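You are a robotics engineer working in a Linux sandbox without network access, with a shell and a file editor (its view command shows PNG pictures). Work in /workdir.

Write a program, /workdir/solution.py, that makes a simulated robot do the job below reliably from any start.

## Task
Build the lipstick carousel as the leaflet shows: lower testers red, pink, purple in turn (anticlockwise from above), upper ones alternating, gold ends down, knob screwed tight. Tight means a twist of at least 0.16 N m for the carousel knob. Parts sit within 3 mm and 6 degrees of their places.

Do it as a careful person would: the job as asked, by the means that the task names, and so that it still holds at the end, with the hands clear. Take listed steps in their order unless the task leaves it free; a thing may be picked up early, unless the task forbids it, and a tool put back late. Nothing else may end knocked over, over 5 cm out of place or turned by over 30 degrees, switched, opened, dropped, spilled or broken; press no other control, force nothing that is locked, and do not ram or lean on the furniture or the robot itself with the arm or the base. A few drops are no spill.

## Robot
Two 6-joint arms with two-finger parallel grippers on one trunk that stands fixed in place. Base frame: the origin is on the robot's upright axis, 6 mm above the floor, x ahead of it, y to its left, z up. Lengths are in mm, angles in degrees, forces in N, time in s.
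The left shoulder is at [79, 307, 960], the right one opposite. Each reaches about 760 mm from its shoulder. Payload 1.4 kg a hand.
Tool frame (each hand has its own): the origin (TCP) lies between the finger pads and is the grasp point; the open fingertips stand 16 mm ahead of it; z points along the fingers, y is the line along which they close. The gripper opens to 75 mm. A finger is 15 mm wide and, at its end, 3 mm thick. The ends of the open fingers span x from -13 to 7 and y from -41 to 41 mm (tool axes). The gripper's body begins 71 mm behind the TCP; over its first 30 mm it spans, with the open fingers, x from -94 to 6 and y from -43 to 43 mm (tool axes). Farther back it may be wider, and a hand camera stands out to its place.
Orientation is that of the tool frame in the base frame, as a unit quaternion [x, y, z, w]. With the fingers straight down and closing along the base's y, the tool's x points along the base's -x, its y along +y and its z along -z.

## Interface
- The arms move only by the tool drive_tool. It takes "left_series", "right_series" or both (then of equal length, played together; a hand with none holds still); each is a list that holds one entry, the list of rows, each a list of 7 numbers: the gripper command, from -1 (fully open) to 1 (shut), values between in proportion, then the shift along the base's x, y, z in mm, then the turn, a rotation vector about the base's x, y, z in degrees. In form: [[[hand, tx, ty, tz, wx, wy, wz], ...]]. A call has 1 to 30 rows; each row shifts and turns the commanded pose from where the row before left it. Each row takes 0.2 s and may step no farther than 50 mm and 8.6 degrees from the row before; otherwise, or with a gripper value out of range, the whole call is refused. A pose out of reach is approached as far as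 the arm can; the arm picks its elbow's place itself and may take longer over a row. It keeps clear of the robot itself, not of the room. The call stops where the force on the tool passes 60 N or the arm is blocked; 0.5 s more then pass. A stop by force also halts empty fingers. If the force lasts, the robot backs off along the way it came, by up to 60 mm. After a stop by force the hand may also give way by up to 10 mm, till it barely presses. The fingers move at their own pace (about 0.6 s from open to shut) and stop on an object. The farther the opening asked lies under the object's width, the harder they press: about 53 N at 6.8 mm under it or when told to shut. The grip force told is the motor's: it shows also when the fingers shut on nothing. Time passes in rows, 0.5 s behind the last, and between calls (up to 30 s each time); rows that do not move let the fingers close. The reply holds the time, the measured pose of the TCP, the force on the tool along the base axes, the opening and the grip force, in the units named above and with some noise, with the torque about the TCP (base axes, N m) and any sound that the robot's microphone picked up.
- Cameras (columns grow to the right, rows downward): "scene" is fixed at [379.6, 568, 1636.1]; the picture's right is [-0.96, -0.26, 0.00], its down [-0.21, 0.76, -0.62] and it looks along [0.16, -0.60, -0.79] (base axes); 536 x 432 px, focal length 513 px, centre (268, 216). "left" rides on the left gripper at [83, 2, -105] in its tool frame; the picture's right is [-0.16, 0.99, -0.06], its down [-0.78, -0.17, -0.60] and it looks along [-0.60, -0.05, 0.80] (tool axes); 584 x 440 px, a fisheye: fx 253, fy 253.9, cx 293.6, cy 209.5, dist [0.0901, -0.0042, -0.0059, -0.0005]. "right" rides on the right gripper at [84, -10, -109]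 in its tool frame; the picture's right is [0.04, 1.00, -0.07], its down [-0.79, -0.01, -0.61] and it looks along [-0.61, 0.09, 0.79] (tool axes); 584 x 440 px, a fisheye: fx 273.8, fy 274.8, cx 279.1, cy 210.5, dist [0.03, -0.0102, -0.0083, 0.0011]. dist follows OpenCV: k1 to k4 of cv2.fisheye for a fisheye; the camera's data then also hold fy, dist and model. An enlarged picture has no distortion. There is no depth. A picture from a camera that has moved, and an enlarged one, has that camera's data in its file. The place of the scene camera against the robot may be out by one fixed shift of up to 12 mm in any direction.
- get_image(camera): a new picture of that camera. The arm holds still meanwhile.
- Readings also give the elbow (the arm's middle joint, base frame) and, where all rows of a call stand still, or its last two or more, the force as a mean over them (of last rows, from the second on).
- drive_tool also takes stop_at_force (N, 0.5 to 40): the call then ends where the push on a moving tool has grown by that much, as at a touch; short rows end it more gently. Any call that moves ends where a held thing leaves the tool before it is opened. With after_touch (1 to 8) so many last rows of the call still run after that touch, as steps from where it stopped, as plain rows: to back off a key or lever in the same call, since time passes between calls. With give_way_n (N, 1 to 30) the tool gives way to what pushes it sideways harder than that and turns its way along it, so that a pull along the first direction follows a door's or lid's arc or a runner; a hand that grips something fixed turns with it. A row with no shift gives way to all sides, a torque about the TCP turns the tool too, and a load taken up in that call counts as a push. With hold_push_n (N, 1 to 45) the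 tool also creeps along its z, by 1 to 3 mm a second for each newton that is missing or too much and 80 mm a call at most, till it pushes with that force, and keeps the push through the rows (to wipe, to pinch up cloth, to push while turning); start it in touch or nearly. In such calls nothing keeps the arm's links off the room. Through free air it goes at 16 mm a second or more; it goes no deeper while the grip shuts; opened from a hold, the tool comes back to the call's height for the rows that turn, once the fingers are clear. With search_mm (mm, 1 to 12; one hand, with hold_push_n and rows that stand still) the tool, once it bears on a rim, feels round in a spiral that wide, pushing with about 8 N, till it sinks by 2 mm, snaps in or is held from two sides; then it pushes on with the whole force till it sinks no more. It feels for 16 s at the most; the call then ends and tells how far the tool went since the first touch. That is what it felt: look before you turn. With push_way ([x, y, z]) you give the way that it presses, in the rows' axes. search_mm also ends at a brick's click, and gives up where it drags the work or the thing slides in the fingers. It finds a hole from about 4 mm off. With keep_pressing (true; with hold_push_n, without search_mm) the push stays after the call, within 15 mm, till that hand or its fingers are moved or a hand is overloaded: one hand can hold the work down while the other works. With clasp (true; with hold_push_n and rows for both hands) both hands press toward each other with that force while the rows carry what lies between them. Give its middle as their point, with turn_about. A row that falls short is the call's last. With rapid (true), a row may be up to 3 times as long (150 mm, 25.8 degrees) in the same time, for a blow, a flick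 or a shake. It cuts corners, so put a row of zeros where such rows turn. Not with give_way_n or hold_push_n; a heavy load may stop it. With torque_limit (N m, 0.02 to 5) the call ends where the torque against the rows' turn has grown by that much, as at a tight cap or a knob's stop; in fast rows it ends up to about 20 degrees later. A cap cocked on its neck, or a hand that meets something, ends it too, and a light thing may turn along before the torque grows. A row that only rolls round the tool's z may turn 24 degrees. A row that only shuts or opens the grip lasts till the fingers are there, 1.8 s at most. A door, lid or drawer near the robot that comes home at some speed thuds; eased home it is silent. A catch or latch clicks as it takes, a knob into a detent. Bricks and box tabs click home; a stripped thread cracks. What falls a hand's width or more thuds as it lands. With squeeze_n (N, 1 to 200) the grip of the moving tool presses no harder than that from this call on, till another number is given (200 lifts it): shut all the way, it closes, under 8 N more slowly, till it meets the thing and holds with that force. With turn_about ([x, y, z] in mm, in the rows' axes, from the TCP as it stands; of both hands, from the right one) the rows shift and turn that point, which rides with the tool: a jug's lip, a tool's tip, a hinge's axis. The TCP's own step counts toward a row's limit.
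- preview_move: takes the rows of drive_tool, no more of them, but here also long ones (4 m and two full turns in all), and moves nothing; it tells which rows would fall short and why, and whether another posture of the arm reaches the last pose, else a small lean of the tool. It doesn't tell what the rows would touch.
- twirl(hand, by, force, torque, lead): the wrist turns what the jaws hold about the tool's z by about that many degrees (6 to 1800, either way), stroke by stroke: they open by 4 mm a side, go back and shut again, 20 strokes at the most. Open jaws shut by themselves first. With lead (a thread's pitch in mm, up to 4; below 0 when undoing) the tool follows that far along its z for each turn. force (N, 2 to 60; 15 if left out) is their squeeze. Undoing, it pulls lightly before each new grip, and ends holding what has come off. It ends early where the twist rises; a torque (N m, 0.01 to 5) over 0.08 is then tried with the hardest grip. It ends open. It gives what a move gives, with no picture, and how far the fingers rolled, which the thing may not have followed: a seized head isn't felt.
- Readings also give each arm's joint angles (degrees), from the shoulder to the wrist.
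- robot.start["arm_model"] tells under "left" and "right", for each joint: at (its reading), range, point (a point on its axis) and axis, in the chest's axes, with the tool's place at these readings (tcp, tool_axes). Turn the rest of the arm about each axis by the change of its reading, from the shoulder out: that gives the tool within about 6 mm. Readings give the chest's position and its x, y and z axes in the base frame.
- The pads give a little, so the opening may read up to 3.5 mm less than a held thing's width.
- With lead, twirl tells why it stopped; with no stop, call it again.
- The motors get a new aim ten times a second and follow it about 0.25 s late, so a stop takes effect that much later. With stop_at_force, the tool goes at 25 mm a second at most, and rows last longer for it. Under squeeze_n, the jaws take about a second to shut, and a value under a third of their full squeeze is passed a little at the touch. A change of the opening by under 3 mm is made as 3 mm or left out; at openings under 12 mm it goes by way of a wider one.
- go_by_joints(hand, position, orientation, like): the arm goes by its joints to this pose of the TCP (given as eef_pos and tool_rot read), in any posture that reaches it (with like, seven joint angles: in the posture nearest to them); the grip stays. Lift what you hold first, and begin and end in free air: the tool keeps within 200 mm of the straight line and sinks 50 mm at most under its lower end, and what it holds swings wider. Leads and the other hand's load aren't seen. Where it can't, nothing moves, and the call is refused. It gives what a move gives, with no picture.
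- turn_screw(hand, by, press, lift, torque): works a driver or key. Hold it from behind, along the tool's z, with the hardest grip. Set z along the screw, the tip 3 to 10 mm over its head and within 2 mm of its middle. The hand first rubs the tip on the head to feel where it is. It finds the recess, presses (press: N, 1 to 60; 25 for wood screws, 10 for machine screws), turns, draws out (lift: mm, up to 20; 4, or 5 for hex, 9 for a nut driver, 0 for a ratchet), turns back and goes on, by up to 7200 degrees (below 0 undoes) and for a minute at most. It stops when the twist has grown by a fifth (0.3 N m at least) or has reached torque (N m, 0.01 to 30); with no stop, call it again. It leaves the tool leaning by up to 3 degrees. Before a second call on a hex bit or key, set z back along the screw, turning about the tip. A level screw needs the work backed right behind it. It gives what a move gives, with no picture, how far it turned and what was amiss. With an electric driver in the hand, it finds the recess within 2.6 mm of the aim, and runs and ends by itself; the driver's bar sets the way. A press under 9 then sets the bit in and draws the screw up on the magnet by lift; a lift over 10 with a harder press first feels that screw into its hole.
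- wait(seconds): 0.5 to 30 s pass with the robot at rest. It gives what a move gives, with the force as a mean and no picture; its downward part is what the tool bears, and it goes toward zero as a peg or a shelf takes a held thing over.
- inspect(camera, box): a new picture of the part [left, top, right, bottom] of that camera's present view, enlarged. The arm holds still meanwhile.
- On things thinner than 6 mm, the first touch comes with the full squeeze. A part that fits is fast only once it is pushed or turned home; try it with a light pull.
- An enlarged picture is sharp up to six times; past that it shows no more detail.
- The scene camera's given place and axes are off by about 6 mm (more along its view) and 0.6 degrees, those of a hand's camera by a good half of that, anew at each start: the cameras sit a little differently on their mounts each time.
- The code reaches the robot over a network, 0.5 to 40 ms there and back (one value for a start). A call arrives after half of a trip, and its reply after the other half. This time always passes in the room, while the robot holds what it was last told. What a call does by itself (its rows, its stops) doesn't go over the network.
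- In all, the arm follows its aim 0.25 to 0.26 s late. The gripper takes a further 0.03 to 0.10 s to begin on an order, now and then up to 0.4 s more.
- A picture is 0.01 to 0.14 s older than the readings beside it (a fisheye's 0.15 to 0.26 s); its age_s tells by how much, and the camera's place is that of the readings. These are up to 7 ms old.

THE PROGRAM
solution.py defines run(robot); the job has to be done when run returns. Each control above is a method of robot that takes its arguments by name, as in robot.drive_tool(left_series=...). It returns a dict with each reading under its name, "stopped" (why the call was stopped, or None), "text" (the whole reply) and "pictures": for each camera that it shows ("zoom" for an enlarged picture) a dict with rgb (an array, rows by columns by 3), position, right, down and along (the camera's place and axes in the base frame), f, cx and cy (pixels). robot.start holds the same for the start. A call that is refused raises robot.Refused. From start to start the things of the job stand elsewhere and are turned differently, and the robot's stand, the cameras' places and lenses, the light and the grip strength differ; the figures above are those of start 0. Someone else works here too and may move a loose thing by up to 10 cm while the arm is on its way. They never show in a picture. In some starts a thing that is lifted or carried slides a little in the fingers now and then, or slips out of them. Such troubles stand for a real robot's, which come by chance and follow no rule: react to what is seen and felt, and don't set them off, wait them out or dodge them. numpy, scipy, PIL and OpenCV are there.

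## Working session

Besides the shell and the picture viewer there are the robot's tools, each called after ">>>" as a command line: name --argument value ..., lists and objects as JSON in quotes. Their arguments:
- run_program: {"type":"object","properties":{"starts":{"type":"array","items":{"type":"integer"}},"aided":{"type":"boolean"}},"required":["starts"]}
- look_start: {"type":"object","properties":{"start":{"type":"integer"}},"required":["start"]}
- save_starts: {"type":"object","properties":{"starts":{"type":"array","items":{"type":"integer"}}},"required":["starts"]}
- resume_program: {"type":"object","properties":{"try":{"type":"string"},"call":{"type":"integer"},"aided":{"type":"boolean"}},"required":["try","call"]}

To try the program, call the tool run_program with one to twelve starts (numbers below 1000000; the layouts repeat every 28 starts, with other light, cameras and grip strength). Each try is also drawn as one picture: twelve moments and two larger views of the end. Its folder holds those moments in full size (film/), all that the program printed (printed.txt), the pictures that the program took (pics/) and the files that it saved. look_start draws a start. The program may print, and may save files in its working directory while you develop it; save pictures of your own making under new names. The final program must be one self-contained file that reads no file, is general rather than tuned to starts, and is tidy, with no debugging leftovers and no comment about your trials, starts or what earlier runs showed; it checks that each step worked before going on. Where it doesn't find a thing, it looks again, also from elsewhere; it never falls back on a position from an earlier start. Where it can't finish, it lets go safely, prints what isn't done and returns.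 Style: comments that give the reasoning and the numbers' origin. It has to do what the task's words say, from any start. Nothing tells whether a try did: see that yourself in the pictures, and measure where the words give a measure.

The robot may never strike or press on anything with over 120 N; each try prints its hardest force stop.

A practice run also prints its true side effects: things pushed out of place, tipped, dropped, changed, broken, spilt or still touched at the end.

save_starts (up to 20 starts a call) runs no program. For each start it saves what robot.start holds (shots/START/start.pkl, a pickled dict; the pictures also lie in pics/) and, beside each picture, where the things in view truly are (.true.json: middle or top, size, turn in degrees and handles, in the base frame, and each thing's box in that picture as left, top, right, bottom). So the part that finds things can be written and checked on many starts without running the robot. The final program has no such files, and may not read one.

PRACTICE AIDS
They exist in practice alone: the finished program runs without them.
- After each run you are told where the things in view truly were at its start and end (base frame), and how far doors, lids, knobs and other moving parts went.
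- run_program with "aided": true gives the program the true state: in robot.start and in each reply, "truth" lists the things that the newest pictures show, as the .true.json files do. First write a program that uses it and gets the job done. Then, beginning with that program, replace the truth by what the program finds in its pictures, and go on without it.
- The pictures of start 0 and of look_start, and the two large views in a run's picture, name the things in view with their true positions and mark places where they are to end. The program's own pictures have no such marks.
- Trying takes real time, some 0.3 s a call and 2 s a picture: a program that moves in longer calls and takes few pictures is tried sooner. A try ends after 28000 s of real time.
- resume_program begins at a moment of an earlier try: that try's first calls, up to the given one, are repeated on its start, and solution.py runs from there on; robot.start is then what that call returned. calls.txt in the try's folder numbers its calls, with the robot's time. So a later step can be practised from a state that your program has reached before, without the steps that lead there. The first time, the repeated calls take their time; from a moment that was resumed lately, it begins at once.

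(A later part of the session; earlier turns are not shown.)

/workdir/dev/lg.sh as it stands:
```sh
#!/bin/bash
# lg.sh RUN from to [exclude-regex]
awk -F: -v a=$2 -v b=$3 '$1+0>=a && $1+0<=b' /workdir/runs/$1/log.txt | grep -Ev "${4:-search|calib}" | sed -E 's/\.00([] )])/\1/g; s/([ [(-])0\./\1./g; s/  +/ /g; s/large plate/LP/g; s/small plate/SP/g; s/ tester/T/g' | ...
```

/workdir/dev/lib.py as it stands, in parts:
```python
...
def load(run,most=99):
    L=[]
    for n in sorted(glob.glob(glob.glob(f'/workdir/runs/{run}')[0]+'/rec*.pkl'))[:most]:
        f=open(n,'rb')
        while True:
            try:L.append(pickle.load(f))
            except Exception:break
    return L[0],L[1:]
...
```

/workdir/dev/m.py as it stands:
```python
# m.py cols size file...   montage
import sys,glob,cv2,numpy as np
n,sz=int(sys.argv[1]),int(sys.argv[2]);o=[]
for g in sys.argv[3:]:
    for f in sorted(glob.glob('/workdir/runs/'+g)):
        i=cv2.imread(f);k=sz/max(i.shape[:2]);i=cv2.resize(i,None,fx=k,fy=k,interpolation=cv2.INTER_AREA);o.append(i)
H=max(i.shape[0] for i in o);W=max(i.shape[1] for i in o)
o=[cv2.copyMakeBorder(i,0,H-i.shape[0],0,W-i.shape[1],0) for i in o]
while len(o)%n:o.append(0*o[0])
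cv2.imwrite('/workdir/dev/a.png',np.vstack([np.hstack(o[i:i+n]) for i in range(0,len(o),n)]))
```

>>> run_program --starts '[97,98,103,106,108,109,110,111]'

```text
start 97: the program ran to its end; ended at 1154 s after 839 calls; force stops 0; side effects: none; picture: runs/028_start97/film.png
truly, at the start (base frame, mm): carousel foot middle [499.0, -53.0, 844.0], turned -96.0 degrees; thrust ring middle [682.0, 42.0, 746.0], turned -75.0 degrees; thrust ring middle [668.0, 305.0, 746.0], turned -70.0 degrees; large carousel plate middle [660.0, 169.0, 759.0], turned -65.0 degrees; spacer tube middle [477.0, 298.0, 766.0], turned -119.0 degrees; small carousel plate middle [488.0, 159.0, 759.0], turned -104.0 degrees; sign drum middle [699.0, -87.0, 764.0], turned -127.0 degrees; red lipstick tester middle [464.0, -323.0, 779.0], turned 45.0 degrees; pink lipstick tester middle [515.0, -293.0, 779.0], turned 123.0 degrees; purple lipstick tester middle [489.0, -207.0, 779.0], turned -36.0 degrees; red lipstick tester middle [532.0, -216.0, 779.0], turned -79.0 degrees; pink lipstick tester middle [481.0, -245.0, 779.0], turned 169.0 degrees; purple lipstick tester middle [498.0, -371.0, 779.0], turned 89.0 degrees; orange lipstick tester middle [523.0, -255.0, 779.0], turned -146.0 degrees; brown lipstick tester middle [472.0, -284.0, 779.0], turned -149.0 degrees; orange lipstick tester middle [455.0, -361.0, 779.0], turned 44.0 degrees
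truly, at the end (base frame, mm): carousel foot middle [540.0, -27.0, 844.0], turned -110.0 degrees; thrust ring middle [540.0, -27.0, 852.0], turned -77.0 degrees; large carousel plate middle [540.0, -27.0, 784.0], turned -176.0 degrees; spacer tube middle [540.0, -27.0, 825.0], turned -149.0 degrees; small carousel plate middle [540.0, -27.0, 874.0], turned 133.0 degrees; sign drum middle [540.0, -27.0, 912.0], turned -106.0 degrees; red lipstick tester middle [567.0, -68.0, 804.0], turned -99.0 degrees; pink lipstick tester middle [491.0, -30.0, 804.0], turned 147.0 degrees; purple lipstick tester middle [562.0, 16.0, 804.0], turned -120.0 degrees; red lipstick tester middle [513.0, 13.0, 804.0], turned -157.0 degrees; purple lipstick tester middle [518.0, -71.0, 804.0], turned 175.0 degrees; orange lipstick tester middle [501.0, -26.0, 893.0], turned -135.0 degrees; brown lipstick tester middle [542.0, 12.0, 893.0], turned 144.0 degrees; orange lipstick tester middle [580.0, -30.0, 893.0], turned -81.0 degrees; brown lipstick tester middle [538.0, -67.0, 893.0], turned -35.0 degrees; carousel knob middle [540.0, -27.0, 946.0], turned -92.0 degrees
Trouble: the pink tester is not seen where it should be.
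real 2492 cpu 161 MB 373

start 98: the program ran to its end; ended at 893 s after 683 calls; force stops 0; side effects: none; picture: runs/028_start98/film.png
truly, at the start (base frame, mm): carousel foot middle [504.0, 6.0, 845.0], turned -103.0 degrees; thrust ring middle [655.0, -26.0, 745.0], turned -130.0 degrees; thrust ring middle [568.0, 392.0, 745.0], turned -101.0 degrees; large carousel plate middle [624.0, 235.0, 758.0], turned -92.0 degrees; spacer tube middle [642.0, 353.0, 765.0], turned -101.0 degrees; small carousel plate middle [452.0, 234.0, 758.0], turned -83.0 degrees; sign drum middle [652.0, -80.0, 763.0], turned -123.0 degrees; red lipstick tester middle [461.0, -285.0, 778.0], turned 178.0 degrees; pink lipstick tester middle [498.0, -238.0, 778.0], turned -112.0 degrees; purple lipstick tester middle [442.0, -166.0, 778.0], turned -118.0 degrees; red lipstick tester middle [485.0, -159.0, 778.0], turned 10.0 degrees; pink lipstick tester middle [448.0, -205.0, 778.0], turned -128.0 degrees; purple lipstick tester middle [511.0, -317.0, 778.0], turned -74.0 degrees; orange lipstick tester middle [491.0, -198.0, 778.0], turned -133.0 degrees; brown lipstick tester middle [454.0, -245.0, 778.0], turned -141.0 degrees; orange lipstick tester middle [467.0, -324.0, 778.0], turned 64.0 degrees
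truly, at the end (base frame, mm): carousel foot middle [507.0, 8.0, 845.0], turned -105.0 degrees; thrust ring middle [507.0, 9.0, 853.0], turned -141.0 degrees; large carousel plate middle [507.0, 8.0, 784.0], turned 122.0 degrees; spacer tube middle [506.0, 8.0, 825.0], turned -141.0 degrees; small carousel plate middle [507.0, 8.0, 875.0], turned 113.0 degrees; sign drum middle [506.0, 8.0, 914.0], turned -111.0 degrees; red lipstick tester middle [481.0, 50.0, 804.0], turned 81.0 degrees; pink lipstick tester middle [457.0, 6.0, 804.0], turned -111.0 degrees; purple lipstick tester middle [531.0, 51.0, 804.0], turned 135.0 degrees; red lipstick tester middle [533.0, -34.0, 804.0], turned 103.0 degrees; pink lipstick tester middle [557.0, 9.0, 804.0], turned 44.0 degrees; purple lipstick tester middle [483.0, -36.0, 804.0], turned 42.0 degrees; orange lipstick tester middle [469.0, 22.0, 895.0], turned -110.0 degrees; brown lipstick tester middle [522.0, 45.0, 895.0], turned 100.0 degrees; orange lipstick tester middle [544.0, -8.0, 895.0], turned -100.0 degrees; brown lipstick tester middle [492.0, -30.0, 895.0], turned 136.0 degrees
real 1863 cpu 100 MB 373

start 103: the program ran to its end; ended at 1220 s after 989 calls; force stops 0; side effects: none; picture: runs/028_start103/film.png
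truly, at the start (base frame, mm): carousel foot middle [556.0, 32.0, 842.0], turned -98.0 degrees; thrust ring middle [667.0, 78.0, 746.0], turned -58.0 degrees; thrust ring middle [582.0, 357.0, 746.0], turned -98.0 degrees; large carousel plate middle [607.0, 211.0, 758.0], turned -88.0 degrees; spacer tube middle [473.0, 357.0, 765.0], turned -106.0 degrees; small carousel plate middle [469.0, 198.0, 758.0], turned -101.0 degrees; sign drum middle [718.0, -41.0, 763.0], turned -72.0 degrees; red lipstick tester middle [496.0, -292.0, 778.0], turned -39.0 degrees; pink lipstick tester middle [523.0, -241.0, 778.0], turned 49.0 degrees; purple lipstick tester middle [457.0, -182.0, 778.0], turned 0.0 degrees; red lipstick tester middle [497.0, -167.0, 778.0], turned 123.0 degrees; pink lipstick tester middle [470.0, -218.0, 778.0], turned -170.0 degrees; purple lipstick tester middle [549.0, -314.0, 778.0], turned -134.0 degrees; orange lipstick tester middle [510.0, -204.0, 778.0], turned -146.0 degrees; brown lipstick tester middle [483.0, -255.0, 778.0], turned 72.0 degrees; orange lipstick tester middle [509.0, -329.0, 778.0], turned 140.0 degrees
truly, at the end (base frame, mm): carousel foot middle [556.0, 31.0, 842.0], turned -98.0 degrees; thrust ring middle [557.0, 31.0, 850.0], turned -41.0 degrees; thrust ring middle [556.0, 31.0, 762.0], turned -128.0 degrees; large carousel plate middle [557.0, 31.0, 783.0], turned 161.0 degrees; spacer tube middle [557.0, 31.0, 823.0], turned -142.0 degrees; small carousel plate middle [557.0, 31.0, 871.0], turned 115.0 degrees; sign drum middle [556.0, 31.0, 909.0], turned -57.0 degrees; red lipstick tester middle [548.0, 78.0, 803.0], turned -138.0 degrees; pink lipstick tester middle [511.0, 47.0, 803.0], turned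 32.0 degrees; purple lipstick tester middle [593.0, 62.0, 803.0], turned -120.0 degrees; red lipstick tester middle [565.0, -16.0, 803.0], turned -140.0 degrees; pink lipstick tester middle [602.0, 15.0, 803.0], turned 15.0 degrees; purple lipstick tester middle [520.0, 0.0, 803.0], turned -80.0 degrees; orange lipstick tester middle [520.0, 44.0, 891.0], turned -121.0 degrees; brown lipstick tester middle [569.0, 68.0, 891.0], turned -28.0 degrees; orange lipstick tester middle [593.0, 18.0, 891.0], turned -26.0 degrees
Trouble: the ring is not seen where it should be.
Trouble: the large plate sticks on the post.
real 2516 cpu 165 MB 378

start 106: the program ran to its end; ended at 985 s after 803 calls; force stops 0; side effects: none; picture: runs/028_start106/film.png
truly, at the start (base frame, mm): carousel foot middle [595.0, -32.0, 833.0], turned -99.0 degrees; thrust ring middle [643.0, 68.0, 735.0], turned -93.0 degrees; thrust ring middle [639.0, 299.0, 735.0], turned -48.0 degrees; large carousel plate middle [673.0, 170.0, 748.0], turned -82.0 degrees; spacer tube middle [530.0, 339.0, 754.0], turned -125.0 degrees; small carousel plate middle [458.0, 158.0, 748.0], turned -88.0 degrees; sign drum middle [631.0, -142.0, 753.0], turned -88.0 degrees; red lipstick tester middle [480.0, -332.0, 768.0], turned -32.0 degrees; pink lipstick tester middle [508.0, -281.0, 768.0], turned 115.0 degrees; purple lipstick tester middle [442.0, -220.0, 768.0], turned -8.0 degrees; red lipstick tester middle [483.0, -206.0, 768.0], turned 133.0 degrees; pink lipstick tester middle [455.0, -257.0, 768.0], turned 21.0 degrees; purple lipstick tester middle [533.0, -356.0, 768.0], turned -13.0 degrees; orange lipstick tester middle [496.0, -244.0, 768.0], turned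 79.0 degrees; brown lipstick tester middle [467.0, -295.0, 768.0], turned -146.0 degrees; orange lipstick tester middle [492.0, -370.0, 768.0], turned 133.0 degrees
truly, at the end (base frame, mm): carousel foot middle [594.0, -35.0, 833.0], turned -102.0 degrees; thrust ring middle [595.0, -34.0, 841.0], turned -103.0 degrees; thrust ring middle [594.0, -35.0, 752.0], turned -57.0 degrees; large carousel plate middle [595.0, -35.0, 773.0], turned 129.0 degrees; spacer tube middle [595.0, -35.0, 813.0], turned -163.0 degrees; small carousel plate middle [595.0, -35.0, 862.0], turned 115.0 degrees; sign drum middle [595.0, -35.0, 901.0], turned -80.0 degrees; red lipstick tester middle [565.0, 2.0, 793.0], turned -130.0 degrees; pink lipstick tester middle [547.0, -43.0, 793.0], turned 105.0 degrees; purple lipstick tester middle [613.0, 10.0, 793.0], turned -129.0 degrees; red lipstick tester middle [626.0, -74.0, 793.0], turned -62.0 degrees; pink lipstick tester middle [643.0, -28.0, 793.0], turned -167.0 degrees; purple lipstick tester middle [577.0, -81.0, 793.0], turned 119.0 degrees; orange lipstick tester middle [558.0, -22.0, 882.0], turned 100.0 degrees; brown lipstick tester middle [609.0, 2.0, 882.0], turned 82.0 degrees; orange lipstick tester middle [633.0, -49.0, 882.0], turned -54.0 degrees
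Trouble: the ring sticks on the post.
real 2059 cpu 120 MB 372

start 108: the program ran to its end; ended at 1163 s after 805 calls; force stops 0; side effects: none; picture: runs/028_start108/film.png
truly, at the start (base frame, mm): carousel foot middle [516.0, 75.0, 844.0], turned -70.0 degrees; thrust ring middle [697.0, 129.0, 737.0], turned -102.0 degrees; thrust ring middle [638.0, 388.0, 737.0], turned -60.0 degrees; large carousel plate middle [467.0, 236.0, 751.0], turned -84.0 degrees; spacer tube middle [683.0, -68.0, 758.0], turned -70.0 degrees; small carousel plate middle [609.0, 266.0, 751.0], turned -93.0 degrees; sign drum middle [530.0, 416.0, 756.0], turned -137.0 degrees; red lipstick tester middle [463.0, -269.0, 772.0], turned 155.0 degrees; pink lipstick tester middle [522.0, -246.0, 772.0], turned 67.0 degrees; purple lipstick tester middle [509.0, -149.0, 772.0], turned -96.0 degrees; red lipstick tester middle [553.0, -165.0, 772.0], turned 108.0 degrees; pink lipstick tester middle [494.0, -189.0, 772.0], turned 34.0 degrees; purple lipstick tester middle [492.0, -326.0, 772.0], turned 44.0 degrees; orange lipstick tester middle [538.0, -205.0, 772.0], turned -164.0 degrees; brown lipstick tester middle [478.0, -229.0, 772.0], turned 93.0 degrees; orange lipstick tester middle [448.0, -309.0, 772.0], turned 178.0 degrees
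truly, at the end (base frame, mm): carousel foot middle [514.0, 74.0, 844.0], turned -72.0 degrees; thrust ring middle [515.0, 73.0, 852.0], turned 30.0 degrees; thrust ring middle [514.0, 73.0, 755.0], turned 118.0 degrees; large carousel plate middle [514.0, 74.0, 778.0], turned 166.0 degrees; spacer tube middle [514.0, 74.0, 822.0], turned 22.0 degrees; small carousel plate middle [515.0, 73.0, 875.0], turned 150.0 degrees; sign drum middle [515.0, 74.0, 917.0], turned -180.0 degrees; red lipstick tester middle [463.0, 87.0, 800.0], turned 102.0 degrees; pink lipstick tester middle [477.0, 36.0, 800.0], turned 156.0 degrees; purple lipstick tester middle [528.0, 23.0, 800.0], turned 23.0 degrees; red lipstick tester middle [566.0, 62.0, 800.0], turned -98.0 degrees; pink lipstick tester middle [552.0, 112.0, 800.0], turned -122.0 degrees; purple lipstick tester middle [500.0, 125.0, 800.0], turned -8.0 degrees; orange lipstick tester middle [473.0, 63.0, 897.0], turned -135.0 degrees; brown lipstick tester middle [504.0, 115.0, 897.0], turned 26.0 degrees; orange lipstick tester middle [556.0, 84.0, 897.0], turned 31.0 degrees
Trouble: the knob is not seen where it should be.
Trouble: the knob is not seen where it should be.
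real 2271 cpu 117 MB 383

start 109: the program ran to its end; ended at 932 s after 695 calls; force stops 0; side effects: none; picture: runs/028_start109/film.png
truly, at the start (base frame, mm): carousel foot middle [534.0, -76.0, 849.0], turned -102.0 degrees; thrust ring middle [663.0, 62.0, 748.0], turned -101.0 degrees; thrust ring middle [602.0, 351.0, 748.0], turned -134.0 degrees; large carousel plate middle [484.0, 158.0, 761.0], turned -108.0 degrees; spacer tube middle [487.0, 278.0, 768.0], turned -71.0 degrees; small carousel plate middle [639.0, 170.0, 761.0], turned -104.0 degrees; sign drum middle [646.0, -99.0, 766.0], turned -88.0 degrees; red lipstick tester middle [419.0, -349.0, 781.0], turned 86.0 degrees; pink lipstick tester middle [471.0, -318.0, 781.0], turned -157.0 degrees; purple lipstick tester middle [444.0, -229.0, 781.0], turned 5.0 degrees; red lipstick tester middle [488.0, -238.0, 781.0], turned 152.0 degrees; pink lipstick tester middle [436.0, -269.0, 781.0], turned -70.0 degrees; purple lipstick tester middle [455.0, -398.0, 781.0], turned -151.0 degrees; orange lipstick tester middle [479.0, -278.0, 781.0], turned 13.0 degrees; brown lipstick tester middle [427.0, -309.0, 781.0], turned 117.0 degrees; orange lipstick tester middle [411.0, -389.0, 781.0], turned -43.0 degrees
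truly, at the end (base frame, mm): carousel foot middle [532.0, -75.0, 849.0], turned -107.0 degrees; thrust ring middle [533.0, -75.0, 857.0], turned -123.0 degrees; thrust ring middle [533.0, -75.0, 765.0], turned -136.0 degrees; large carousel plate middle [533.0, -76.0, 787.0], turned 108.0 degrees; spacer tube middle [533.0, -75.0, 829.0], turned -87.0 degrees; small carousel plate middle [533.0, -76.0, 879.0], turned 169.0 degrees; sign drum middle [533.0, -76.0, 919.0], turned -151.0 degrees; red lipstick tester middle [518.0, -28.0, 808.0], turned -9.0 degrees; pink lipstick tester middle [484.0, -65.0, 808.0], turned -138.0 degrees; purple lipstick tester middle [568.0, -39.0, 808.0], turned -106.0 degrees; red lipstick tester middle [548.0, -125.0, 808.0], turned -112.0 degrees; pink lipstick tester middle [583.0, -87.0, 808.0], turned 108.0 degrees; purple lipstick tester middle [498.0, -113.0, 808.0], turned -43.0 degrees; orange lipstick tester middle [499.0, -99.0, 900.0], turned 28.0 degrees; brown lipstick tester middle [511.0, -42.0, 900.0], turned 91.0 degrees; orange lipstick tester middle [567.0, -53.0, 900.0], turned -135.0 degrees
Trouble: the spacer sticks on the post.
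real 1918 cpu 111 MB 373

start 110: the program ran to its end; ended at 1422 s after 999 calls; force stops 0; side effects: lc stick7 on the floor; picture: runs/028_start110/film.png
truly, at the start (base frame, mm): carousel foot middle [560.0, 28.0, 836.0], turned -91.0 degrees; thrust ring middle [714.0, 84.0, 737.0], turned -110.0 degrees; thrust ring middle [588.0, 390.0, 737.0], turned -44.0 degrees; large carousel plate middle [622.0, 295.0, 749.0], turned -90.0 degrees; spacer tube middle [459.0, 377.0, 756.0], turned -74.0 degrees; small carousel plate middle [472.0, 207.0, 749.0], turned -105.0 degrees; sign drum middle [734.0, 8.0, 754.0], turned -122.0 degrees; red lipstick tester middle [490.0, -243.0, 770.0], turned 131.0 degrees; pink lipstick tester middle [544.0, -216.0, 770.0], turned -2.0 degrees; purple lipstick tester middle [524.0, -127.0, 770.0], turned 151.0 degrees; red lipstick tester middle [566.0, -139.0, 770.0], turned -89.0 degrees; pink lipstick tester middle [512.0, -165.0, 770.0], turned -162.0 degrees; purple lipstick tester middle [521.0, -293.0, 770.0], turned -51.0 degrees; orange lipstick tester middle [555.0, -178.0, 770.0], turned -62.0 degrees; brown lipstick tester middle [501.0, -204.0, 770.0], turned 178.0 degrees; orange lipstick tester middle [479.0, -281.0, 770.0], turned -104.0 degrees
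truly, at the end (base frame, mm): carousel foot middle [463.0, 56.0, 836.0], turned -110.0 degrees; large carousel plate middle [463.0, 56.0, 775.0], turned 101.0 degrees; spacer tube middle [464.0, 56.0, 816.0], turned -103.0 degrees; small carousel plate middle [463.0, 56.0, 866.0], turned -148.0 degrees; sign drum middle [463.0, 56.0, 905.0], turned -29.0 degrees; red lipstick tester middle [454.0, 105.0, 795.0], turned 22.0 degrees; pink lipstick tester middle [420.0, 83.0, 802.0], turned 20.0 degrees; purple lipstick tester middle [429.0, 37.0, 802.0], turned -161.0 degrees; red lipstick tester middle [473.0, 8.0, 795.0], turned -3.0 degrees; pink lipstick tester middle [510.0, 40.0, 795.0], turned -3.0 degrees; purple lipstick tester middle [501.0, 89.0, 795.0], turned -158.0 degrees; orange lipstick tester middle [417.0, -193.0, 741.0], turned 0.0 degrees; brown lipstick tester middle [234.0, -759.0, 1.0], turned 152.0 degrees; orange lipstick tester middle [473.0, 96.0, 886.0], turned -157.0 degrees; brown lipstick tester middle [738.0, 257.0, 741.0], turned -90.0 degrees; carousel knob middle [463.0, 56.0, 940.0], turned 158.0 degrees
Trouble: the right arm stopped: stopped in row 9 (right hand): the arm was blocked; the commanded pose is now the measured one.
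Trouble: the knob is not seen where it should be.
Trouble: the knob is not seen where it should be.
Trouble: the right arm stopped: stopped in row 30 (right hand): the arm was blocked (hand on something outside); the commanded pose is now the measured one.
Trouble: the right arm stopped: stopped in row 3 (right hand): the held thing left the tool; the commanded pose is now the measured one.
Trouble: the knob is not seen where it should be.
Trouble: the small plate is not seen where it should be.
Trouble: the knob is not seen where it should be.
Not finished, for the knob is not seen where it should be. Still to do: tightening the knob.
real 3081 cpu 159 MB 389

start 111: the program ran to its end; ended at 1599 s after 1139 calls; force stops 0; side effects: none; picture: runs/028_start111/film.png
truly, at the start (base frame, mm): carousel foot middle [555.0, -19.0, 832.0], turned -91.0 degrees; thrust ring middle [676.0, -6.0, 735.0], turned -76.0 degrees; thrust ring middle [654.0, 320.0, 735.0], turned -110.0 degrees; large carousel plate middle [643.0, 217.0, 748.0], turned -75.0 degrees; spacer tube middle [461.0, 275.0, 754.0], turned -120.0 degrees; small carousel plate middle [450.0, 196.0, 748.0], turned -105.0 degrees; sign drum middle [633.0, -133.0, 752.0], turned -134.0 degrees; red lipstick tester middle [456.0, -227.0, 767.0], turned -151.0 degrees; pink lipstick tester middle [505.0, -196.0, 767.0], turned 151.0 degrees; purple lipstick tester middle [477.0, -112.0, 767.0], turned 79.0 degrees; red lipstick tester middle [519.0, -120.0, 767.0], turned 142.0 degrees; pink lipstick tester middle [470.0, -150.0, 767.0], turned 3.0 degrees; purple lipstick tester middle [491.0, -273.0, 767.0], turned 82.0 degrees; orange lipstick tester middle [512.0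, -158.0, 767.0], turned -107.0 degrees; brown lipstick tester middle [463.0, -189.0, 767.0], turned -51.0 degrees; orange lipstick tester middle [449.0, -265.0, 767.0], turned -47.0 degrees
truly, at the end (base frame, mm): carousel foot middle [657.0, 187.0, 832.0], turned -5.0 degrees; large carousel plate middle [657.0, 186.0, 773.0], turned 87.0 degrees; small carousel plate middle [657.0, 187.0, 861.0], turned -168.0 degrees; sign drum middle [657.0, 187.0, 899.0], turned -31.0 degrees; red lipstick tester middle [700.0, 209.0, 792.0], turned 35.0 degrees; purple lipstick tester middle [616.0, 212.0, 792.0], turned 27.0 degrees; red lipstick tester middle [614.0, 164.0, 792.0], turned 143.0 degrees; pink lipstick tester middle [655.0, 138.0, 792.0], turned 121.0 degrees; purple lipstick tester middle [698.0, 161.0, 792.0], turned -94.0 degrees; orange lipstick tester middle [636.0, 154.0, 880.0], turned -3.0 degrees; brown lipstick tester middle [624.0, 208.0, 880.0], turned -89.0 degrees; orange lipstick tester middle [678.0, 219.0, 880.0], turned -142.0 degrees; brown lipstick tester middle [690.0, 166.0, 880.0], turned -103.0 degrees; carousel knob middle [657.0, 187.0, 932.0], turned 100.0 degrees; leaflet middle [870.0, 178.0, 864.0], turned -87.0 degrees; mailer left inner wall middle [327.0, -618.0, 732.0], turned to -0.0 degrees (shut 90.0, open 0.0)
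truly, parts that move: mailer left inner wall turns from 90 (shut) to 0 (open) degrees: -0 at the start, -0 to -0 on the way, -0 at the end
Trouble: the ring is not seen where it should be.
Trouble: the right arm stopped: stopped in row 9 (right hand): the arm was blocked; the commanded pose is now the measured one.
Trouble: the drum is not seen where it should be.
Trouble: the drum is not seen where it should be.
Trouble: the drum is not seen where it should be.
Trouble: the left arm stopped: stopped in row 9 (left hand): the arm was blocked; the commanded pose is now the measured one.
Trouble: the left arm stopped: stopped in row 9 (left hand): the arm was blocked; the commanded pose is now the measured one.
Trouble: the left arm stopped: stopped in row 21 (left hand): the arm was blocked; the commanded pose is now the measured one.
Trouble: the knob is not seen where it should be.
Not finished, for the knob is not seen where it should be. Still to do: tightening the knob.
The left hand stays where it is, for the left arm stopped: stopped in row 8 (left hand): the held thing left the tool; the commanded pose is now the measured one.
real 3897 cpu 172 MB 375
```

```bash
cd /workdir && for s in 110 111; do echo == $s; grep -E "STROKE|STOP|TROUBLE|HEARD|pull|pressed" runs/028_start$s/log.txt | sed -E 's/\.00([] )])/\1/g; s/([ [(-])0\./\1./g; s/  +/ /g; s/; the commanded pose is now the measured one//' | cut -c1-170 | awk '!/STROKE/ || NR%4==0 || !/ 0 False/' | head -48; done
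```

```text
== 110
634: pull 1.37 [-.20 .50 -2.10]
653: STROKE 9.14 0 False [.20 .20 -.30] [-.03 0 .06] 
677: STROKE 7.79 0 False [.70 2.30 1.80] [.03 .06 .06] 
697: STROKE 6.47 0 False [-4 -4.30 .10] [.06 -.07 .02] 
717: STROKE 5.04 0 False [-1.40 -1 .20] [.08 0 0] 
741: STROKE 3.80 0 False [-.20 .50 -.20] [-.05 .04 .04] 
761: pressed [-1.80 -.50 19.60] .06
762: STROKE 2.84 20 False [-.70 1.30 .70] [-.02 .04 .02] 
768: pressed [-.70 -1.10 18.50] -.01
769: STROKE 2.62 20 False [-1.50 .40 -1.40] [.06 -.06 -.06] 
775: pressed [1.60 1.60 18.70] .16
776: STROKE 2.43 20 False [.20 -.80 -3] [.13 -.08 .02] 
782: pressed [.50 -.50 21.90] .16
783: STROKE 2.20 24 False [1.70 -.40 -3.20] [.28 .03 .14] 
788: STOP right stopped in row 9 (right hand): the arm was blocked <[554.2 18. 948.3] h63.5 t57.4> [-5.20 -2.90 2.20]
788: TROUBLE the right arm stopped: stopped in row 9 (right hand): the arm was blocked
808: TROUBLE the knob is not seen where it should be
830: TROUBLE the knob is not seen where it should be
837: STOP right stopped in row 30 (right hand): the arm was blocked (hand on something outside) <[551.1 196. 925.7] h50.2 t83.7> [-4 -4 2.90]
837: TROUBLE the right arm stopped: stopped in row 30 (right hand): the arm was blocked (hand on something outside)
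845: STOP right stopped in row 3 (right hand): the held thing left the tool <[553.1 205.2 944.6] h60.4 t78.7> [0 .40 .50]
845: TROUBLE the right arm stopped: stopped in row 3 (right hand): the held thing left the tool
849: HEARD : thud, thud, thud
896: TROUBLE the knob is not seen where it should be
945: TROUBLE the small plate is not seen where it should be
998: TROUBLE the knob is not seen where it should be
== 111
365: TROUBLE the ring is not seen where it should be
667: pull 1.82 [1.50 1.20 -3.30]
681: STROKE 8.78 0 False [-1.20 -2 .20] [.05 .02 0] 
701: STROKE 7.36 0 False [-3 -2.70 .80] [.05 .01 .06] 
727: STROKE 6.04 0 False [.20 -.70 0] [-.06 .04 .03] 
751: STROKE 4.69 0 False [-2.30 -2.40 .80] [.12 .05 .03] 
775: STROKE 3.20 0 False [-2.80 -2.40 -1.10] [.02 .01 .02] 
788: pressed [.30 -.50 18.90] .03
789: STROKE 2.66 20 False [-.40 -1.90 -2.90] [.10 -.11 -.05] 
795: pressed [-.70 .10 18.50] .07
796: STROKE 2.46 20 False [1 0 -.50] [-.03 .06 -.03] 
802: pressed [-1.30 -.70 19.50] .04
803: STROKE 2.25 20 False [0 -.10 -.90] [.02 .03 -.05] 
809: pressed [.30 .10 20] .20
810: STROKE 1.97 20 False [.30 -.50 -2.70] [.13 -.01 .06] 
820: pressed [0 -1.20 22.70] .18
821: STROKE 2.64 24 False [-1.70 -.10 -1.40] [.07 .02 .03] 
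828: STOP right stopped in row 9 (right hand): the arm was blocked <[563.4 -19.6 940.6] h60.1 t56.3> [-.30 -.20 -.40]
828: TROUBLE the right arm stopped: stopped in row 9 (right hand): the arm was blocked
841: pressed [-.40 -.90 19.90] .09
842: STROKE 2.01 20 False [.50 1.40 -.70] [-.18 .07 -.02] 
850: pressed [0 0 19.10] .17
851: STROKE 2.42 20 False [2.60 2 -1.40] [-.14 0 .01] 
854: TROUBLE the drum is not seen where it should be
914: pressed [.50 .30 20.30] .16
915: STROKE 1.88 20 False [-.20 0 -1.50] [-.07 -.01 .06] 
923: STOP left stopped in row 3 (left hand): the torque grew by the amount asked <[550.2 -3.4 940.1] h-6.1 t57.3> [-1.40 1.40 .10]
924: STROKE 3.01 24 True [.20 .40 -.10] [-.24 -.08 .04] 
932: pressed [-1.10 .70 22] .20
933: STROKE 1.97 24 False [0 -.80 -.40] [.04 .05 .08] 
936: TROUBLE the drum is not seen where it should be
995: pressed [.10 -.30 19.30] .20
996: STROKE 1.94 20 False [.50 -.50 -1.20] [-.07 .19 .07] 
1006: pressed [-.40 .60 22.60] .16
1007: STROKE 2.98 24 False [-.40 -.10 -1.90] [.01 -.08 .06] 
1010: TROUBLE the drum is not seen where it should be
1069: pressed [.40 .30 18.80] .20
1070: STROKE 1.96 20 False [3.80 -1.10 .40] [-.06 .16 .05] 
1078: pressed [-.20 -.20 23.30] .20
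1079: STROKE 3.51 24 False [-.40 1.10 -1.60] [.03 -.01 .02] 
1086: STOP left stopped in row 9 (left hand): the arm was blocked <[567.4 11.2 940.2] h2.3 t58.5> [-2.10 2.40 0]
1086: TROUBLE the left arm stopped: stopped in row 9 (left hand): the arm was blocked
1097: pressed [.10 -.40 20.30] .16
1098: STROKE 3.24 20 False [0 .10 -.70] [-.04 .03 .05] 
1114: pressed [.60 -.40 22.70] .18
1115: STROKE 3.31 24 False [.30 .50 .40] [.03 .08 .02] 
1122: STOP left stopped in row 9 (left hand): the arm was blocked <[564.1 23.7 939.4] h2.5 t56.6> [-1.20 .80 .30]
1122: TROUBLE the left arm stopped: stopped in row 9 (left hand): the arm was blocked
```

View /workdir/runs/028_start110/film.png

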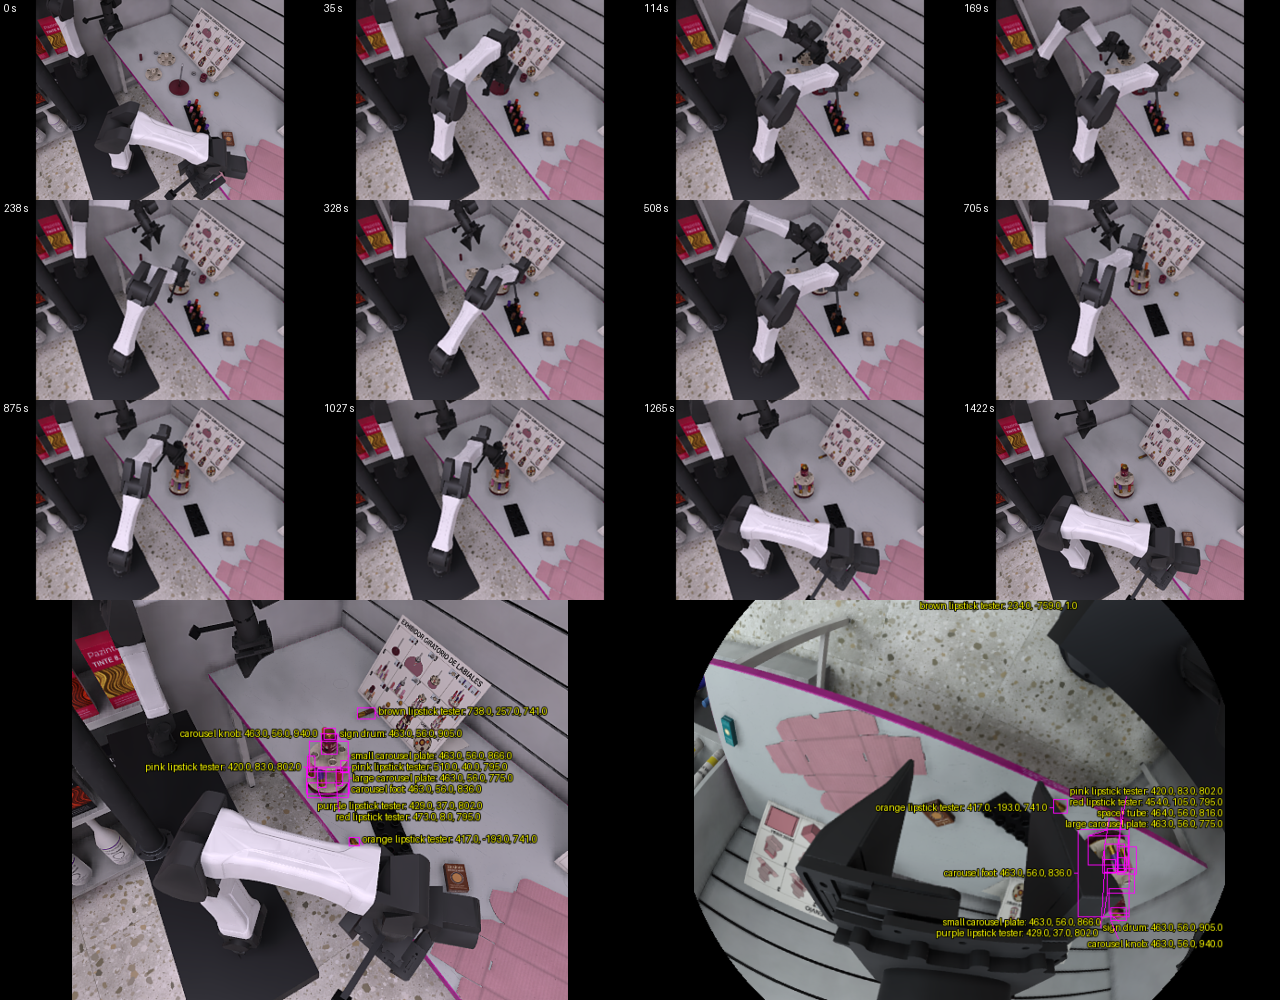

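```bash
cd /workdir && dev/lg.sh 028_start110 777 790 "search|calib|candidate|find|meas"; dev/lg.sh 028_start111 806 829 "search|calib|candidate|find|meas|grip miss"; grep -E "^ *(781|782|783|787|788)\b" runs/028_start110/calls.txt | cut -c1-600; for s in 97 98 103 106 108 109; do echo == $s;  grep -E "STROKE|pressed" runs/028_start$s/log.txt | grep -v " 0.00 False" | awk '/pressed/{printf "[F%s tw%s] ",$5,$6} /STROKE/{printf "g%s p%d %s; ",$3,$4,$5}'; echo; done
```

```text
778: move right 9 <[554.5 18.7 948.8] h63.1 t56.7> miss [-.06 .10 .20 -.66 -.26 -0] F [-1.90 -.40 -.50] op 42.60
779: grip miss [1.22 -.88 -.63]
780: gripped 27.10 28.40
781: move right 7 <[550.4 14.5 931.5] h63.0 t54.6> miss [-.07 9.43 6.12 22.49 6.19 .16] F [1.30 2 22] op 27.10
782: move right 20 <[542.8 26.9 931.5] h5.1 t53.7> miss [.04 9.48 6.53 22.11 -4.39 .31] F [.50 -.50 21.90] op 27.10
782: pressed [.50 -.50 21.90] .16
783: move right 7 <[548.6 28.2 949.3] h3.7 t56.2> miss [.06 .17 .14 -.66 .88 -.45] F [1.70 -.40 -3.20] op 27.10
783: STROKE 2.20 24 False [1.70 -.40 -3.20] [.28 .03 .14] 
785: move right 9 <[555.4 17.6 949.8] h63.1 t57.5> miss [.19 .52 -.74 .56 .22 -.08] F [-.40 -.10 -.70] op 42.10
786: grip miss [1.34 .79 -1.57]
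787: gripped 26.90 28.40
788: CHECKPOINT 1104.90
789: stack 0 .34 [-87.29 85.93 -.14 .02 .02 39.09]
790: move right 5 <[554. 13.5 951.8] h62.9 t53.9> miss [-.21 -1.96 .17 -1.64 -1.92 1.28] F [1.10 1.80 -1.80] op 26.90
807: gripped 26.50 27.55
808: move right 7 <[560.5 -27.5 931.4] h59.1 t53.7> miss [-.13 8.09 5.13 18.15 5.09 .32] F [.40 .50 19.80] op 26.50
809: move right 20 <[555.8 -16. 931.3] h1.1 t53.4> miss [.03 8.03 5.32 18.22 -3.82 .96] F [.30 .10 20] op 26.50
809: pressed [.30 .10 20] .20
810: move right 7 <[560.2 -14.2 941.5] h-.0 t55.1> miss [-.07 .09 -.06 .01 .73 .04] F [.30 -.50 -2.70] op 26.50
810: STROKE 1.97 20 False [.30 -.50 -2.70] [.13 -.01 .06] 
812: move right 9 <[566. -24. 940.7] h59.1 t55.5> miss [.06 -.18 .18 .03 .17 -.02] F [-2 -.40 .20] op 41.50
814: move right 1 <[566.8 -21.9 942.6] h59.5 t56.2> miss [-.02 -0 .08 .53 -.07 -.10] F [.70 .30 .50] op 41.50
816: move right 1 <[564.4 -21.9 938. ] h59.9 t55.5> miss [-.10 -.34 .15 -.27 .11 .20] F [-3.30 -1.90 -.60] op 41.50
818: gripped 26.20 27.55
819: move right 7 <[558.9 -25.5 922.1] h59.7 t53.0> miss [-.25 8.96 6.92 20.54 6.43 .33] F [3.40 1.20 23.40] op 26.20
820: move right 20 <[551.1 -15.3 922. ] h2.1 t52.4> miss [-.12 9.44 6.44 21.46 -4.31 1] F [0 -1.20 22.70] op 26.40
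820: pressed [0 -1.20 22.70] .18
821: move right 7 <[557.8 -14.2 938.2] h0.7 t55.1> miss [-.10 .36 -.32 -.38 .72 .27] F [-1.70 -.10 -1.40] op 26.40
821: STROKE 2.64 24 False [-1.70 -.10 -1.40] [.07 .02 .03] 
823: move right 9 <[564.1 -23.2 940.1] h59.0 t55.1> miss [.06 .02 .14 -.38 -.12 -.12] F [-1.80 .10 -.20] op 41.30
825: move right 1 <[562.5 -21.4 942. ] h59.7 t55.5> miss [.01 .06 .08 .01 .13 -0] F [.50 -.30 .50] op 41.30
827: gripped 26.70 27.55
828: CHECKPOINT 1072.40
829: stack 0 .40 [-82.90 107.15 -.20 .03 .01 56.88]
781 1089.3 s drive_tool
782 1094.9 s drive_tool
783 1097.2 s drive_tool
787 1102.0 s drive_tool
788 1104.9 s drive_tool
== 97
[F20.10] tw0.04] g2.91 p20 False; [F20.70] tw0.01] g2.75 p20 False; [F18.40] tw0.03] g2.48 p20 False; [F19.40] tw0.06] g2.30 p20 False; g2.11 p20 True; g2.01 p20 True; 
== 98
[F19.10] tw0.09] g2.52 p20 False; g2.26 p20 True; g2.22 p20 True; 
== 103
g1.90 p20 True; g1.86 p20 True; 
== 106
[F19.50] tw0.10] g2.81 p20 False; g2.71 p20 True; g2.87 p20 True; 
== 108
[F18.20] tw0.12] g2.93 p20 False; [F20.50] tw0.05] g2.72 p20 False; [F19.90] tw0.10] g2.51 p20 False; g2.29 p20 True; g2.23 p20 True; 
== 109
[F18.70] tw0.03] g2.55 p20 False; [F19.90] tw0.08] g1.15 p20 False; g1.64 p20 True; g0.74 p20 True; 
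```

```bash
cd /workdir && cat > dev/t42.py <<'E'
from lib import *
for run in sys.argv[1:]:
    st,L=load(run);print(run)
    for i,(n,k,r) in enumerate(L):
        if 'torque_limit' in k:
            s='left' if 'left_series' in k else 'right';p=L[i-1][2];g=L[i-2][2]
            print(i+1,s,'grip',g[s+'_torque'],'ramp',p[s+'_torque'],'end',r[s+'_torque'],r[s+'_ft_force'],'gf',r[s+'_grasp_force'],r[s+'_opening'],(r['stopped'] or '')[:18])
E
cd dev; python t42.py 028_start111 028_start110 028_start97 028_start103; ls ../runs/028_start111/d_0[78]* | tail -32 | xargs -n1 basename | tr '\n' ' '; python m.py 5 280 '028_start111/d_079[29]*' '028_start111/d_0806*' '028_start111/d_0813*' '028_start111/d_0824*' '028_start111/d_083[4-9]*knob_drum*' '028_start111/d_084*' '028_start111/d_085[0-4]*'
```

```text
028_start111
788 right grip [-0.04, -0.06, -0.06] ramp [0.18, -0.03, 0.01] end [0.03, -0.19, 0.04] [0.3, -0.5, 18.9] gf 50.0 26.5 
795 right grip [0.01, -0.02, 0.0] ramp [0.14, -0.11, -0.02] end [0.07, -0.21, 0.05] [-0.7, 0.1, 18.5] gf 50.1 26.2 
802 right grip [-0.01, 0.01, -0.02] ramp [0.14, -0.17, 0.01] end [-0.01, -0.2, 0.05] [-1.3, -0.7, 19.5] gf 49.8 26.5 
809 right grip [0.03, -0.13, -0.03] ramp [0.19, -0.13, -0.04] end [0.15, -0.21, 0.19] [0.3, 0.1, 20.0] gf 49.2 26.5 
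820 right grip [-0.01, -0.02, 0.01] ramp [0.22, -0.15, -0.01] end [0.13, -0.35, 0.17] [0.0, -1.2, 22.7] gf 49.8 26.4 
841 right grip [-0.07, 0.06, 0.03] ramp [0.18, -0.14, 0.04] end [-0.02, -0.27, 0.13] [-0.4, -0.9, 19.9] gf 50.1 26.7 
850 right grip [-0.07, 0.02, -0.01] ramp [0.11, -0.1, -0.01] end [0.02, -0.24, 0.16] [0.0, 0.0, 19.1] gf 50.0 26.4 
914 left grip [0.01, -0.03, 0.0] ramp [0.01, -0.23, -0.01] end [-0.17, -0.09, 0.15] [0.5, 0.3, 20.3] gf 50.2 26.2 
923 left grip [0.01, 0.0, -0.05] ramp [-0.05, -0.23, -0.11] end [0.07, 0.0, 0.0] [-1.4, 1.4, 0.1] gf 50.6 26.4 stopped in row 3 (
932 left grip [0.01, -0.03, 0.05] ramp [-0.11, -0.3, -0.04] end [-0.26, -0.15, 0.24] [-1.1, 0.7, 22.0] gf 49.7 26.2 
995 left grip [-0.03, -0.02, 0.04] ramp [-0.07, -0.15, -0.03] end [-0.2, -0.1, 0.17] [0.1, -0.3, 19.3] gf 50.2 26.7 
1006 left grip [-0.03, -0.05, 0.01] ramp [0.06, -0.3, -0.03] end [-0.22, -0.16, 0.13] [-0.4, 0.6, 22.6] gf 50.7 26.2 
1069 left grip [-0.03, -0.02, -0.03] ramp [-0.05, -0.22, -0.03] end [-0.2, -0.1, 0.17] [0.4, 0.3, 18.8] gf 50.0 26.4 
1078 left grip [-0.05, -0.07, -0.03] ramp [-0.06, -0.39, -0.07] end [-0.17, -0.11, 0.14] [-0.2, -0.2, 23.3] gf 50.0 26.4 
1097 left grip [0.17, 0.07, 0.06] ramp [0.01, -0.19, 0.0] end [-0.16, -0.06, 0.16] [0.1, -0.4, 20.3] gf 50.1 26.2 
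1114 left grip [-0.03, 0.01, 0.0] ramp [-0.04, -0.28, -0.01] end [-0.19, -0.17, 0.17] [0.6, -0.4, 22.7] gf 49.7 26.7 
028_start110
761 right grip [-0.05, 0.04, -0.03] ramp [0.12, -0.18, -0.02] end [0.02, -0.25, 0.04] [-1.8, -0.5, 19.6] gf 53.1 27.4 
768 right grip [-0.01, -0.07, -0.02] ramp [0.12, -0.16, 0.04] end [0.04, -0.26, 0.03] [-0.7, -1.1, 18.5] gf 52.7 26.9 
775 right grip [-0.01, -0.02, 0.0] ramp [0.16, -0.33, -0.1] end [-0.08, -0.18, 0.06] [1.6, 1.6, 18.7] gf 53.1 27.6 
782 right grip [-0.06, -0.01, -0.08] ramp [0.32, -0.22, -0.05] end [0.13, -0.31, 0.11] [0.5, -0.5, 21.9] gf 53.0 27.1 
028_start97
796 right grip [0.0, -0.01, -0.04] ramp [0.16, 0.05, 0.04] end [0.03, 0.03, 0.08] [-2.5, -0.3, 20.1] gf 50.8 26.7 
803 right grip [-0.03, 0.04, 0.02] ramp [0.18, 0.08, 0.03] end [0.08, -0.03, 0.04] [-3.7, -0.5, 20.7] gf 50.9 26.9 
810 right grip [0.0, -0.03, 0.01] ramp [0.06, 0.19, 0.01] end [0.01, -0.02, 0.04] [-2.0, -0.4, 18.4] gf 50.9 27.1 
819 right grip [-0.01, -0.07, 0.02] ramp [0.18, 0.1, 0.02] end [0.02, -0.03, 0.08] [-2.1, 0.2, 19.4] gf 51.5 26.7 
826 right grip [-0.04, 0.0, 0.01] ramp [0.2, 0.07, 0.04] end [-0.28, -0.09, -0.12] [0.2, -1.0, -0.5] gf 51.1 27.1 stopped in row 11 
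835 right grip [0.0, -0.04, -0.04] ramp [0.15, 0.03, -0.08] end [-0.12, -0.09, -0.25] [-2.0, -1.7, 0.7] gf 51.4 26.7 stopped in row 3 (
028_start103
978 right grip [0.12, -0.3, -0.09] ramp [0.21, -0.36, -0.08] end [0.14, 0.08, -0.14] [-1.4, 0.2, 0.8] gf 50.1 26.9 stopped in row 3 (
985 right grip [-0.04, 0.01, 0.0] ramp [0.31, -0.8, -0.14] end [0.07, 0.12, -0.1] [-1.6, 0.9, -0.1] gf 50.1 26.6 stopped in row 3 (
d_0723_0_knob_drum.jpg d_0725_0_knob_drum.jpg d_0730_0_knob_drum.jpg d_0732_0_knob_drum.jpg d_0737_0_knob_drum.jpg d_0742_0_knob_drum.jpg d_0744_0_knob_drum.jpg d_0749_0_knob_drum.jpg d_0754_0_knob_drum.jpg d_0756_0_knob_drum.jpg d_0758_0_knob_drum.jpg d_0763_0_knob_drum.jpg d_0768_0_knob_drum.jpg d_0773_0_knob_drum.jpg d_0778_0_knob_drum.jpg d_0780_0_knob_drum.jpg d_0785_0_knob_drum.jpg d_0792_0_knob_drum.jpg d_0799_0_knob_drum.jpg d_0806_0_knob_drum.jpg d_0813_0_knob_drum.jpg d_0815_0_knob_drum.jpg d_0817_0_knob_drum.jpg d_0824_0_knob_drum.jpg d_0826_0_knob_drum.jpg d_0833_0_held.jpg d_0833_1_held.jpg d_0836_0_knob_drum.jpg d_0838_0_knob_drum.jpg d_0845_0_knob_drum.jpg d_0847_0_knob_drum.jpg d_0854_0_lost_drum.jpg 
```

View /workdir/dev/a.png

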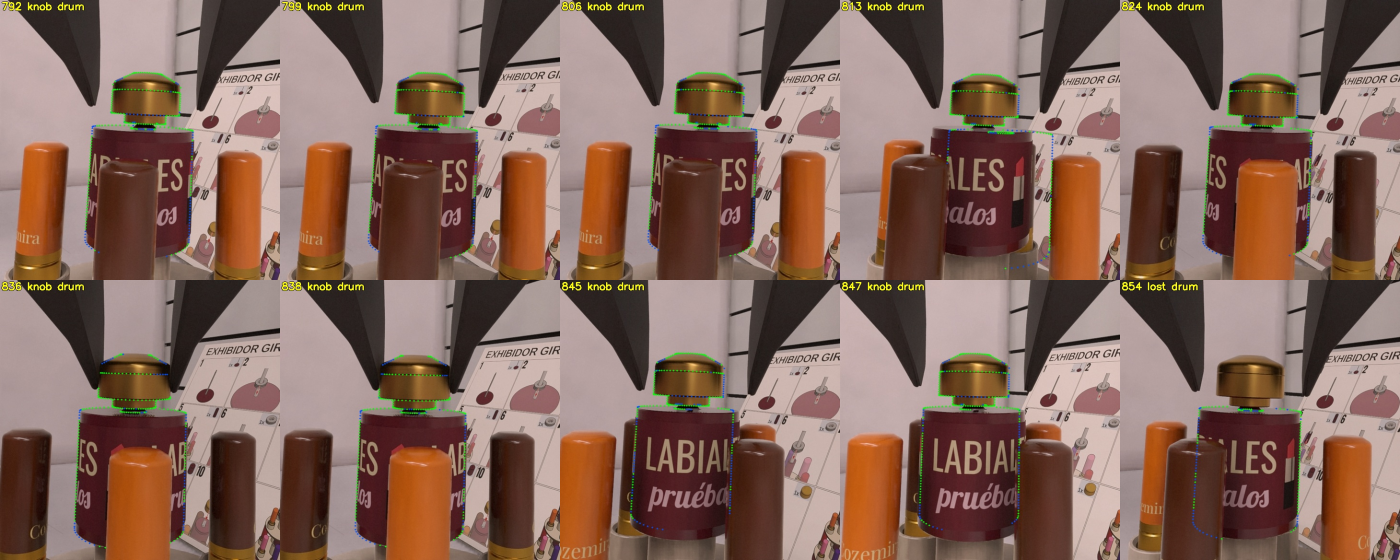

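```bash
cd /workdir && for d in runs/025* runs/026*; do echo -n "${d#runs/0}: "; grep -E "STROKE|pressed" $d/log.txt | tail -14 | sed 's/[()]//g' | awk '/pressed/{t=$6} /STROKE/{ if($4>0||n==0){printf "%sp%d%s y%s r%s %s| ", ($4>0?"":"\r"),$4,($5=="True"?"T":""),$9,$12,t}; t=""}' | sed 's/.*\r//'; echo; done; ls runs | head -60 | tr '\n' ' '
```

```text
25_start57: p0 y[-0.09 r | p20 y[-0.13 r 0.00| p20 y[-0.04 r 0.01| p20 y[-0.28 r 0.00| p20 y[0.13 r 0.00| p20T y[0.04 r | p20T y[-0.02 r | 
25_start59: p0 y[0.09 r | p20 y[0.05 r 0.04| p20 y[-0.02 r 0.22| p24T y[0.18 r | p24T y[0.07 r | 
25_start60: p0 y[0.01 r | p20 y[0.00 r 0.03| p20 y[0.02 r -0.02| p20 y[-0.22 r 0.09| p20 y[0.14 r -0.02| p20 y[0.04 r 0.03| p20T y[0.03 r | p20T y[0.13 r | 
25_start62: p0 y[0.19 r | p20 y[-0.09 r -0.01| p20 y[-0.04 r 0.15| p24T y[0.08 r | p24T y[0.19 r | 
25_start63: p0 y[0.03 r | p20 y[0.25 r 0.03| p20 y[0.29 r 0.03| p20 y[-0.02 r 0.13| p20T y[0.01 r | p20T y[-0.08 r | 
25_start64: p20 y[0.06 r 0.08| p20 y[0.05 r -0.06| p20 y[0.13 r 0.02| p20 y[0.03 r 0.00| p20 y[0.00 r 0.18| p24 y[0.11 r 0.06| p24T y[-0.11 r | p24T y[-0.08 r | 
25_start65: p0 y[0.04 r | p20 y[-0.12 r 0.06| p20 y[-0.11 r 0.03| p20 y[0.14 r 0.00| p20T y[0.11 r | p20T y[-0.04 r | 
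25_start66: p0 y[0.07 r | p20 y[-0.06 r 0.05| p20 y[0.02 r 0.10| p20 y[-0.01 r 0.06| p20 y[0.14 r 0.22| p24T y[-0.03 r | p24T y[-0.06 r | 
26_start67: p0 y[0.06 r | p20 y[-0.08 r 0.08| p20 y[0.13 r 0.04| p20 y[0.07 r 0.12| p20T y[-0.06 r | p20T y[0.07 r | 
26_start68: p0 y[0.13 r | p20 y[0.04 r -0.02| p20 y[-0.01 r 0.02| p20 y[0.06 r 0.07| p20 y[0.17 r 0.05| p20 y[0.09 r 0.08| p20T y[0.11 r | p20T y[-0.10 r | 
26_start69: 
26_start70: 
26_start71: p0 y[0.09 r | p20 y[0.08 r 0.01| p20T y[-0.11 r | p20T y[0.03 r | 
26_start73: p0 y[0.02 r | p20 y[0.00 r 0.09| p20 y[0.03 r 0.01| p20 y[0.03 r 0.04| p20 y[-0.04 r 0.06| p20 y[-0.01 r 0.08| p20T y[0.09 r | p20T y[-0.02 r | 
26_start74: p0 y[0.14 r | p20 y[-0.15 r 0.08| p20 y[0.07 r -0.04| p20 y[0.04 r 0.01| p20 y[0.00 r 0.04| p20T y[-0.18 r | p20T y[0.09 r | 
26_start75: 
26_start76: p0 y[0.23 r | p20 y[-0.24 r 0.11| p20 y[0.30 r 0.11| p20 y[-0.01 r 0.09| p20T y[-0.08 r | p20T y[0.01 r | 
26_start77: p0 y[0.00 r | p20 y[0.02 r 0.07| p20 y[-0.03 r 0.09| p20 y[0.07 r 0.16| p24T y[0.04 r | p24T y[-0.08 r | 
26_start78: 
26_start79: p0 y[0.04 r | p20 y[-0.07 r 0.18| p24 y[0.03 r 0.02| p24 y[-0.07 r 0.04| p24 y[0.01 r 0.06| p24T y[0.07 r | p24T y[0.10 r | 
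002_start1 004_start4 005_start4 006_start4 006_start9 007_start4 008_start28 008_start29 008_start30 008_start33 008_start37 008_start44 008_start52 008_start54 009_start28 009_start29 010_start28 010_start37 011_start28 012_start28 012_start30 012_start32 013_start28 013_start30 014_start28 014_start30 014_start31 014_start34 015_start30 016_start30 017_start30 018_start30 019_start30 020_start30 021_start30 024_start56 024_start58 024_start61 024_start72 025_start57 025_start59 025_start60 025_start62 025_start63 025_start64 025_start65 025_start66 026_start67 026_start68 026_start69 026_start70 026_start71 026_start73 026_start74 026_start75 026_start76 026_start77 026_start78 026_start79 027_start69 
```

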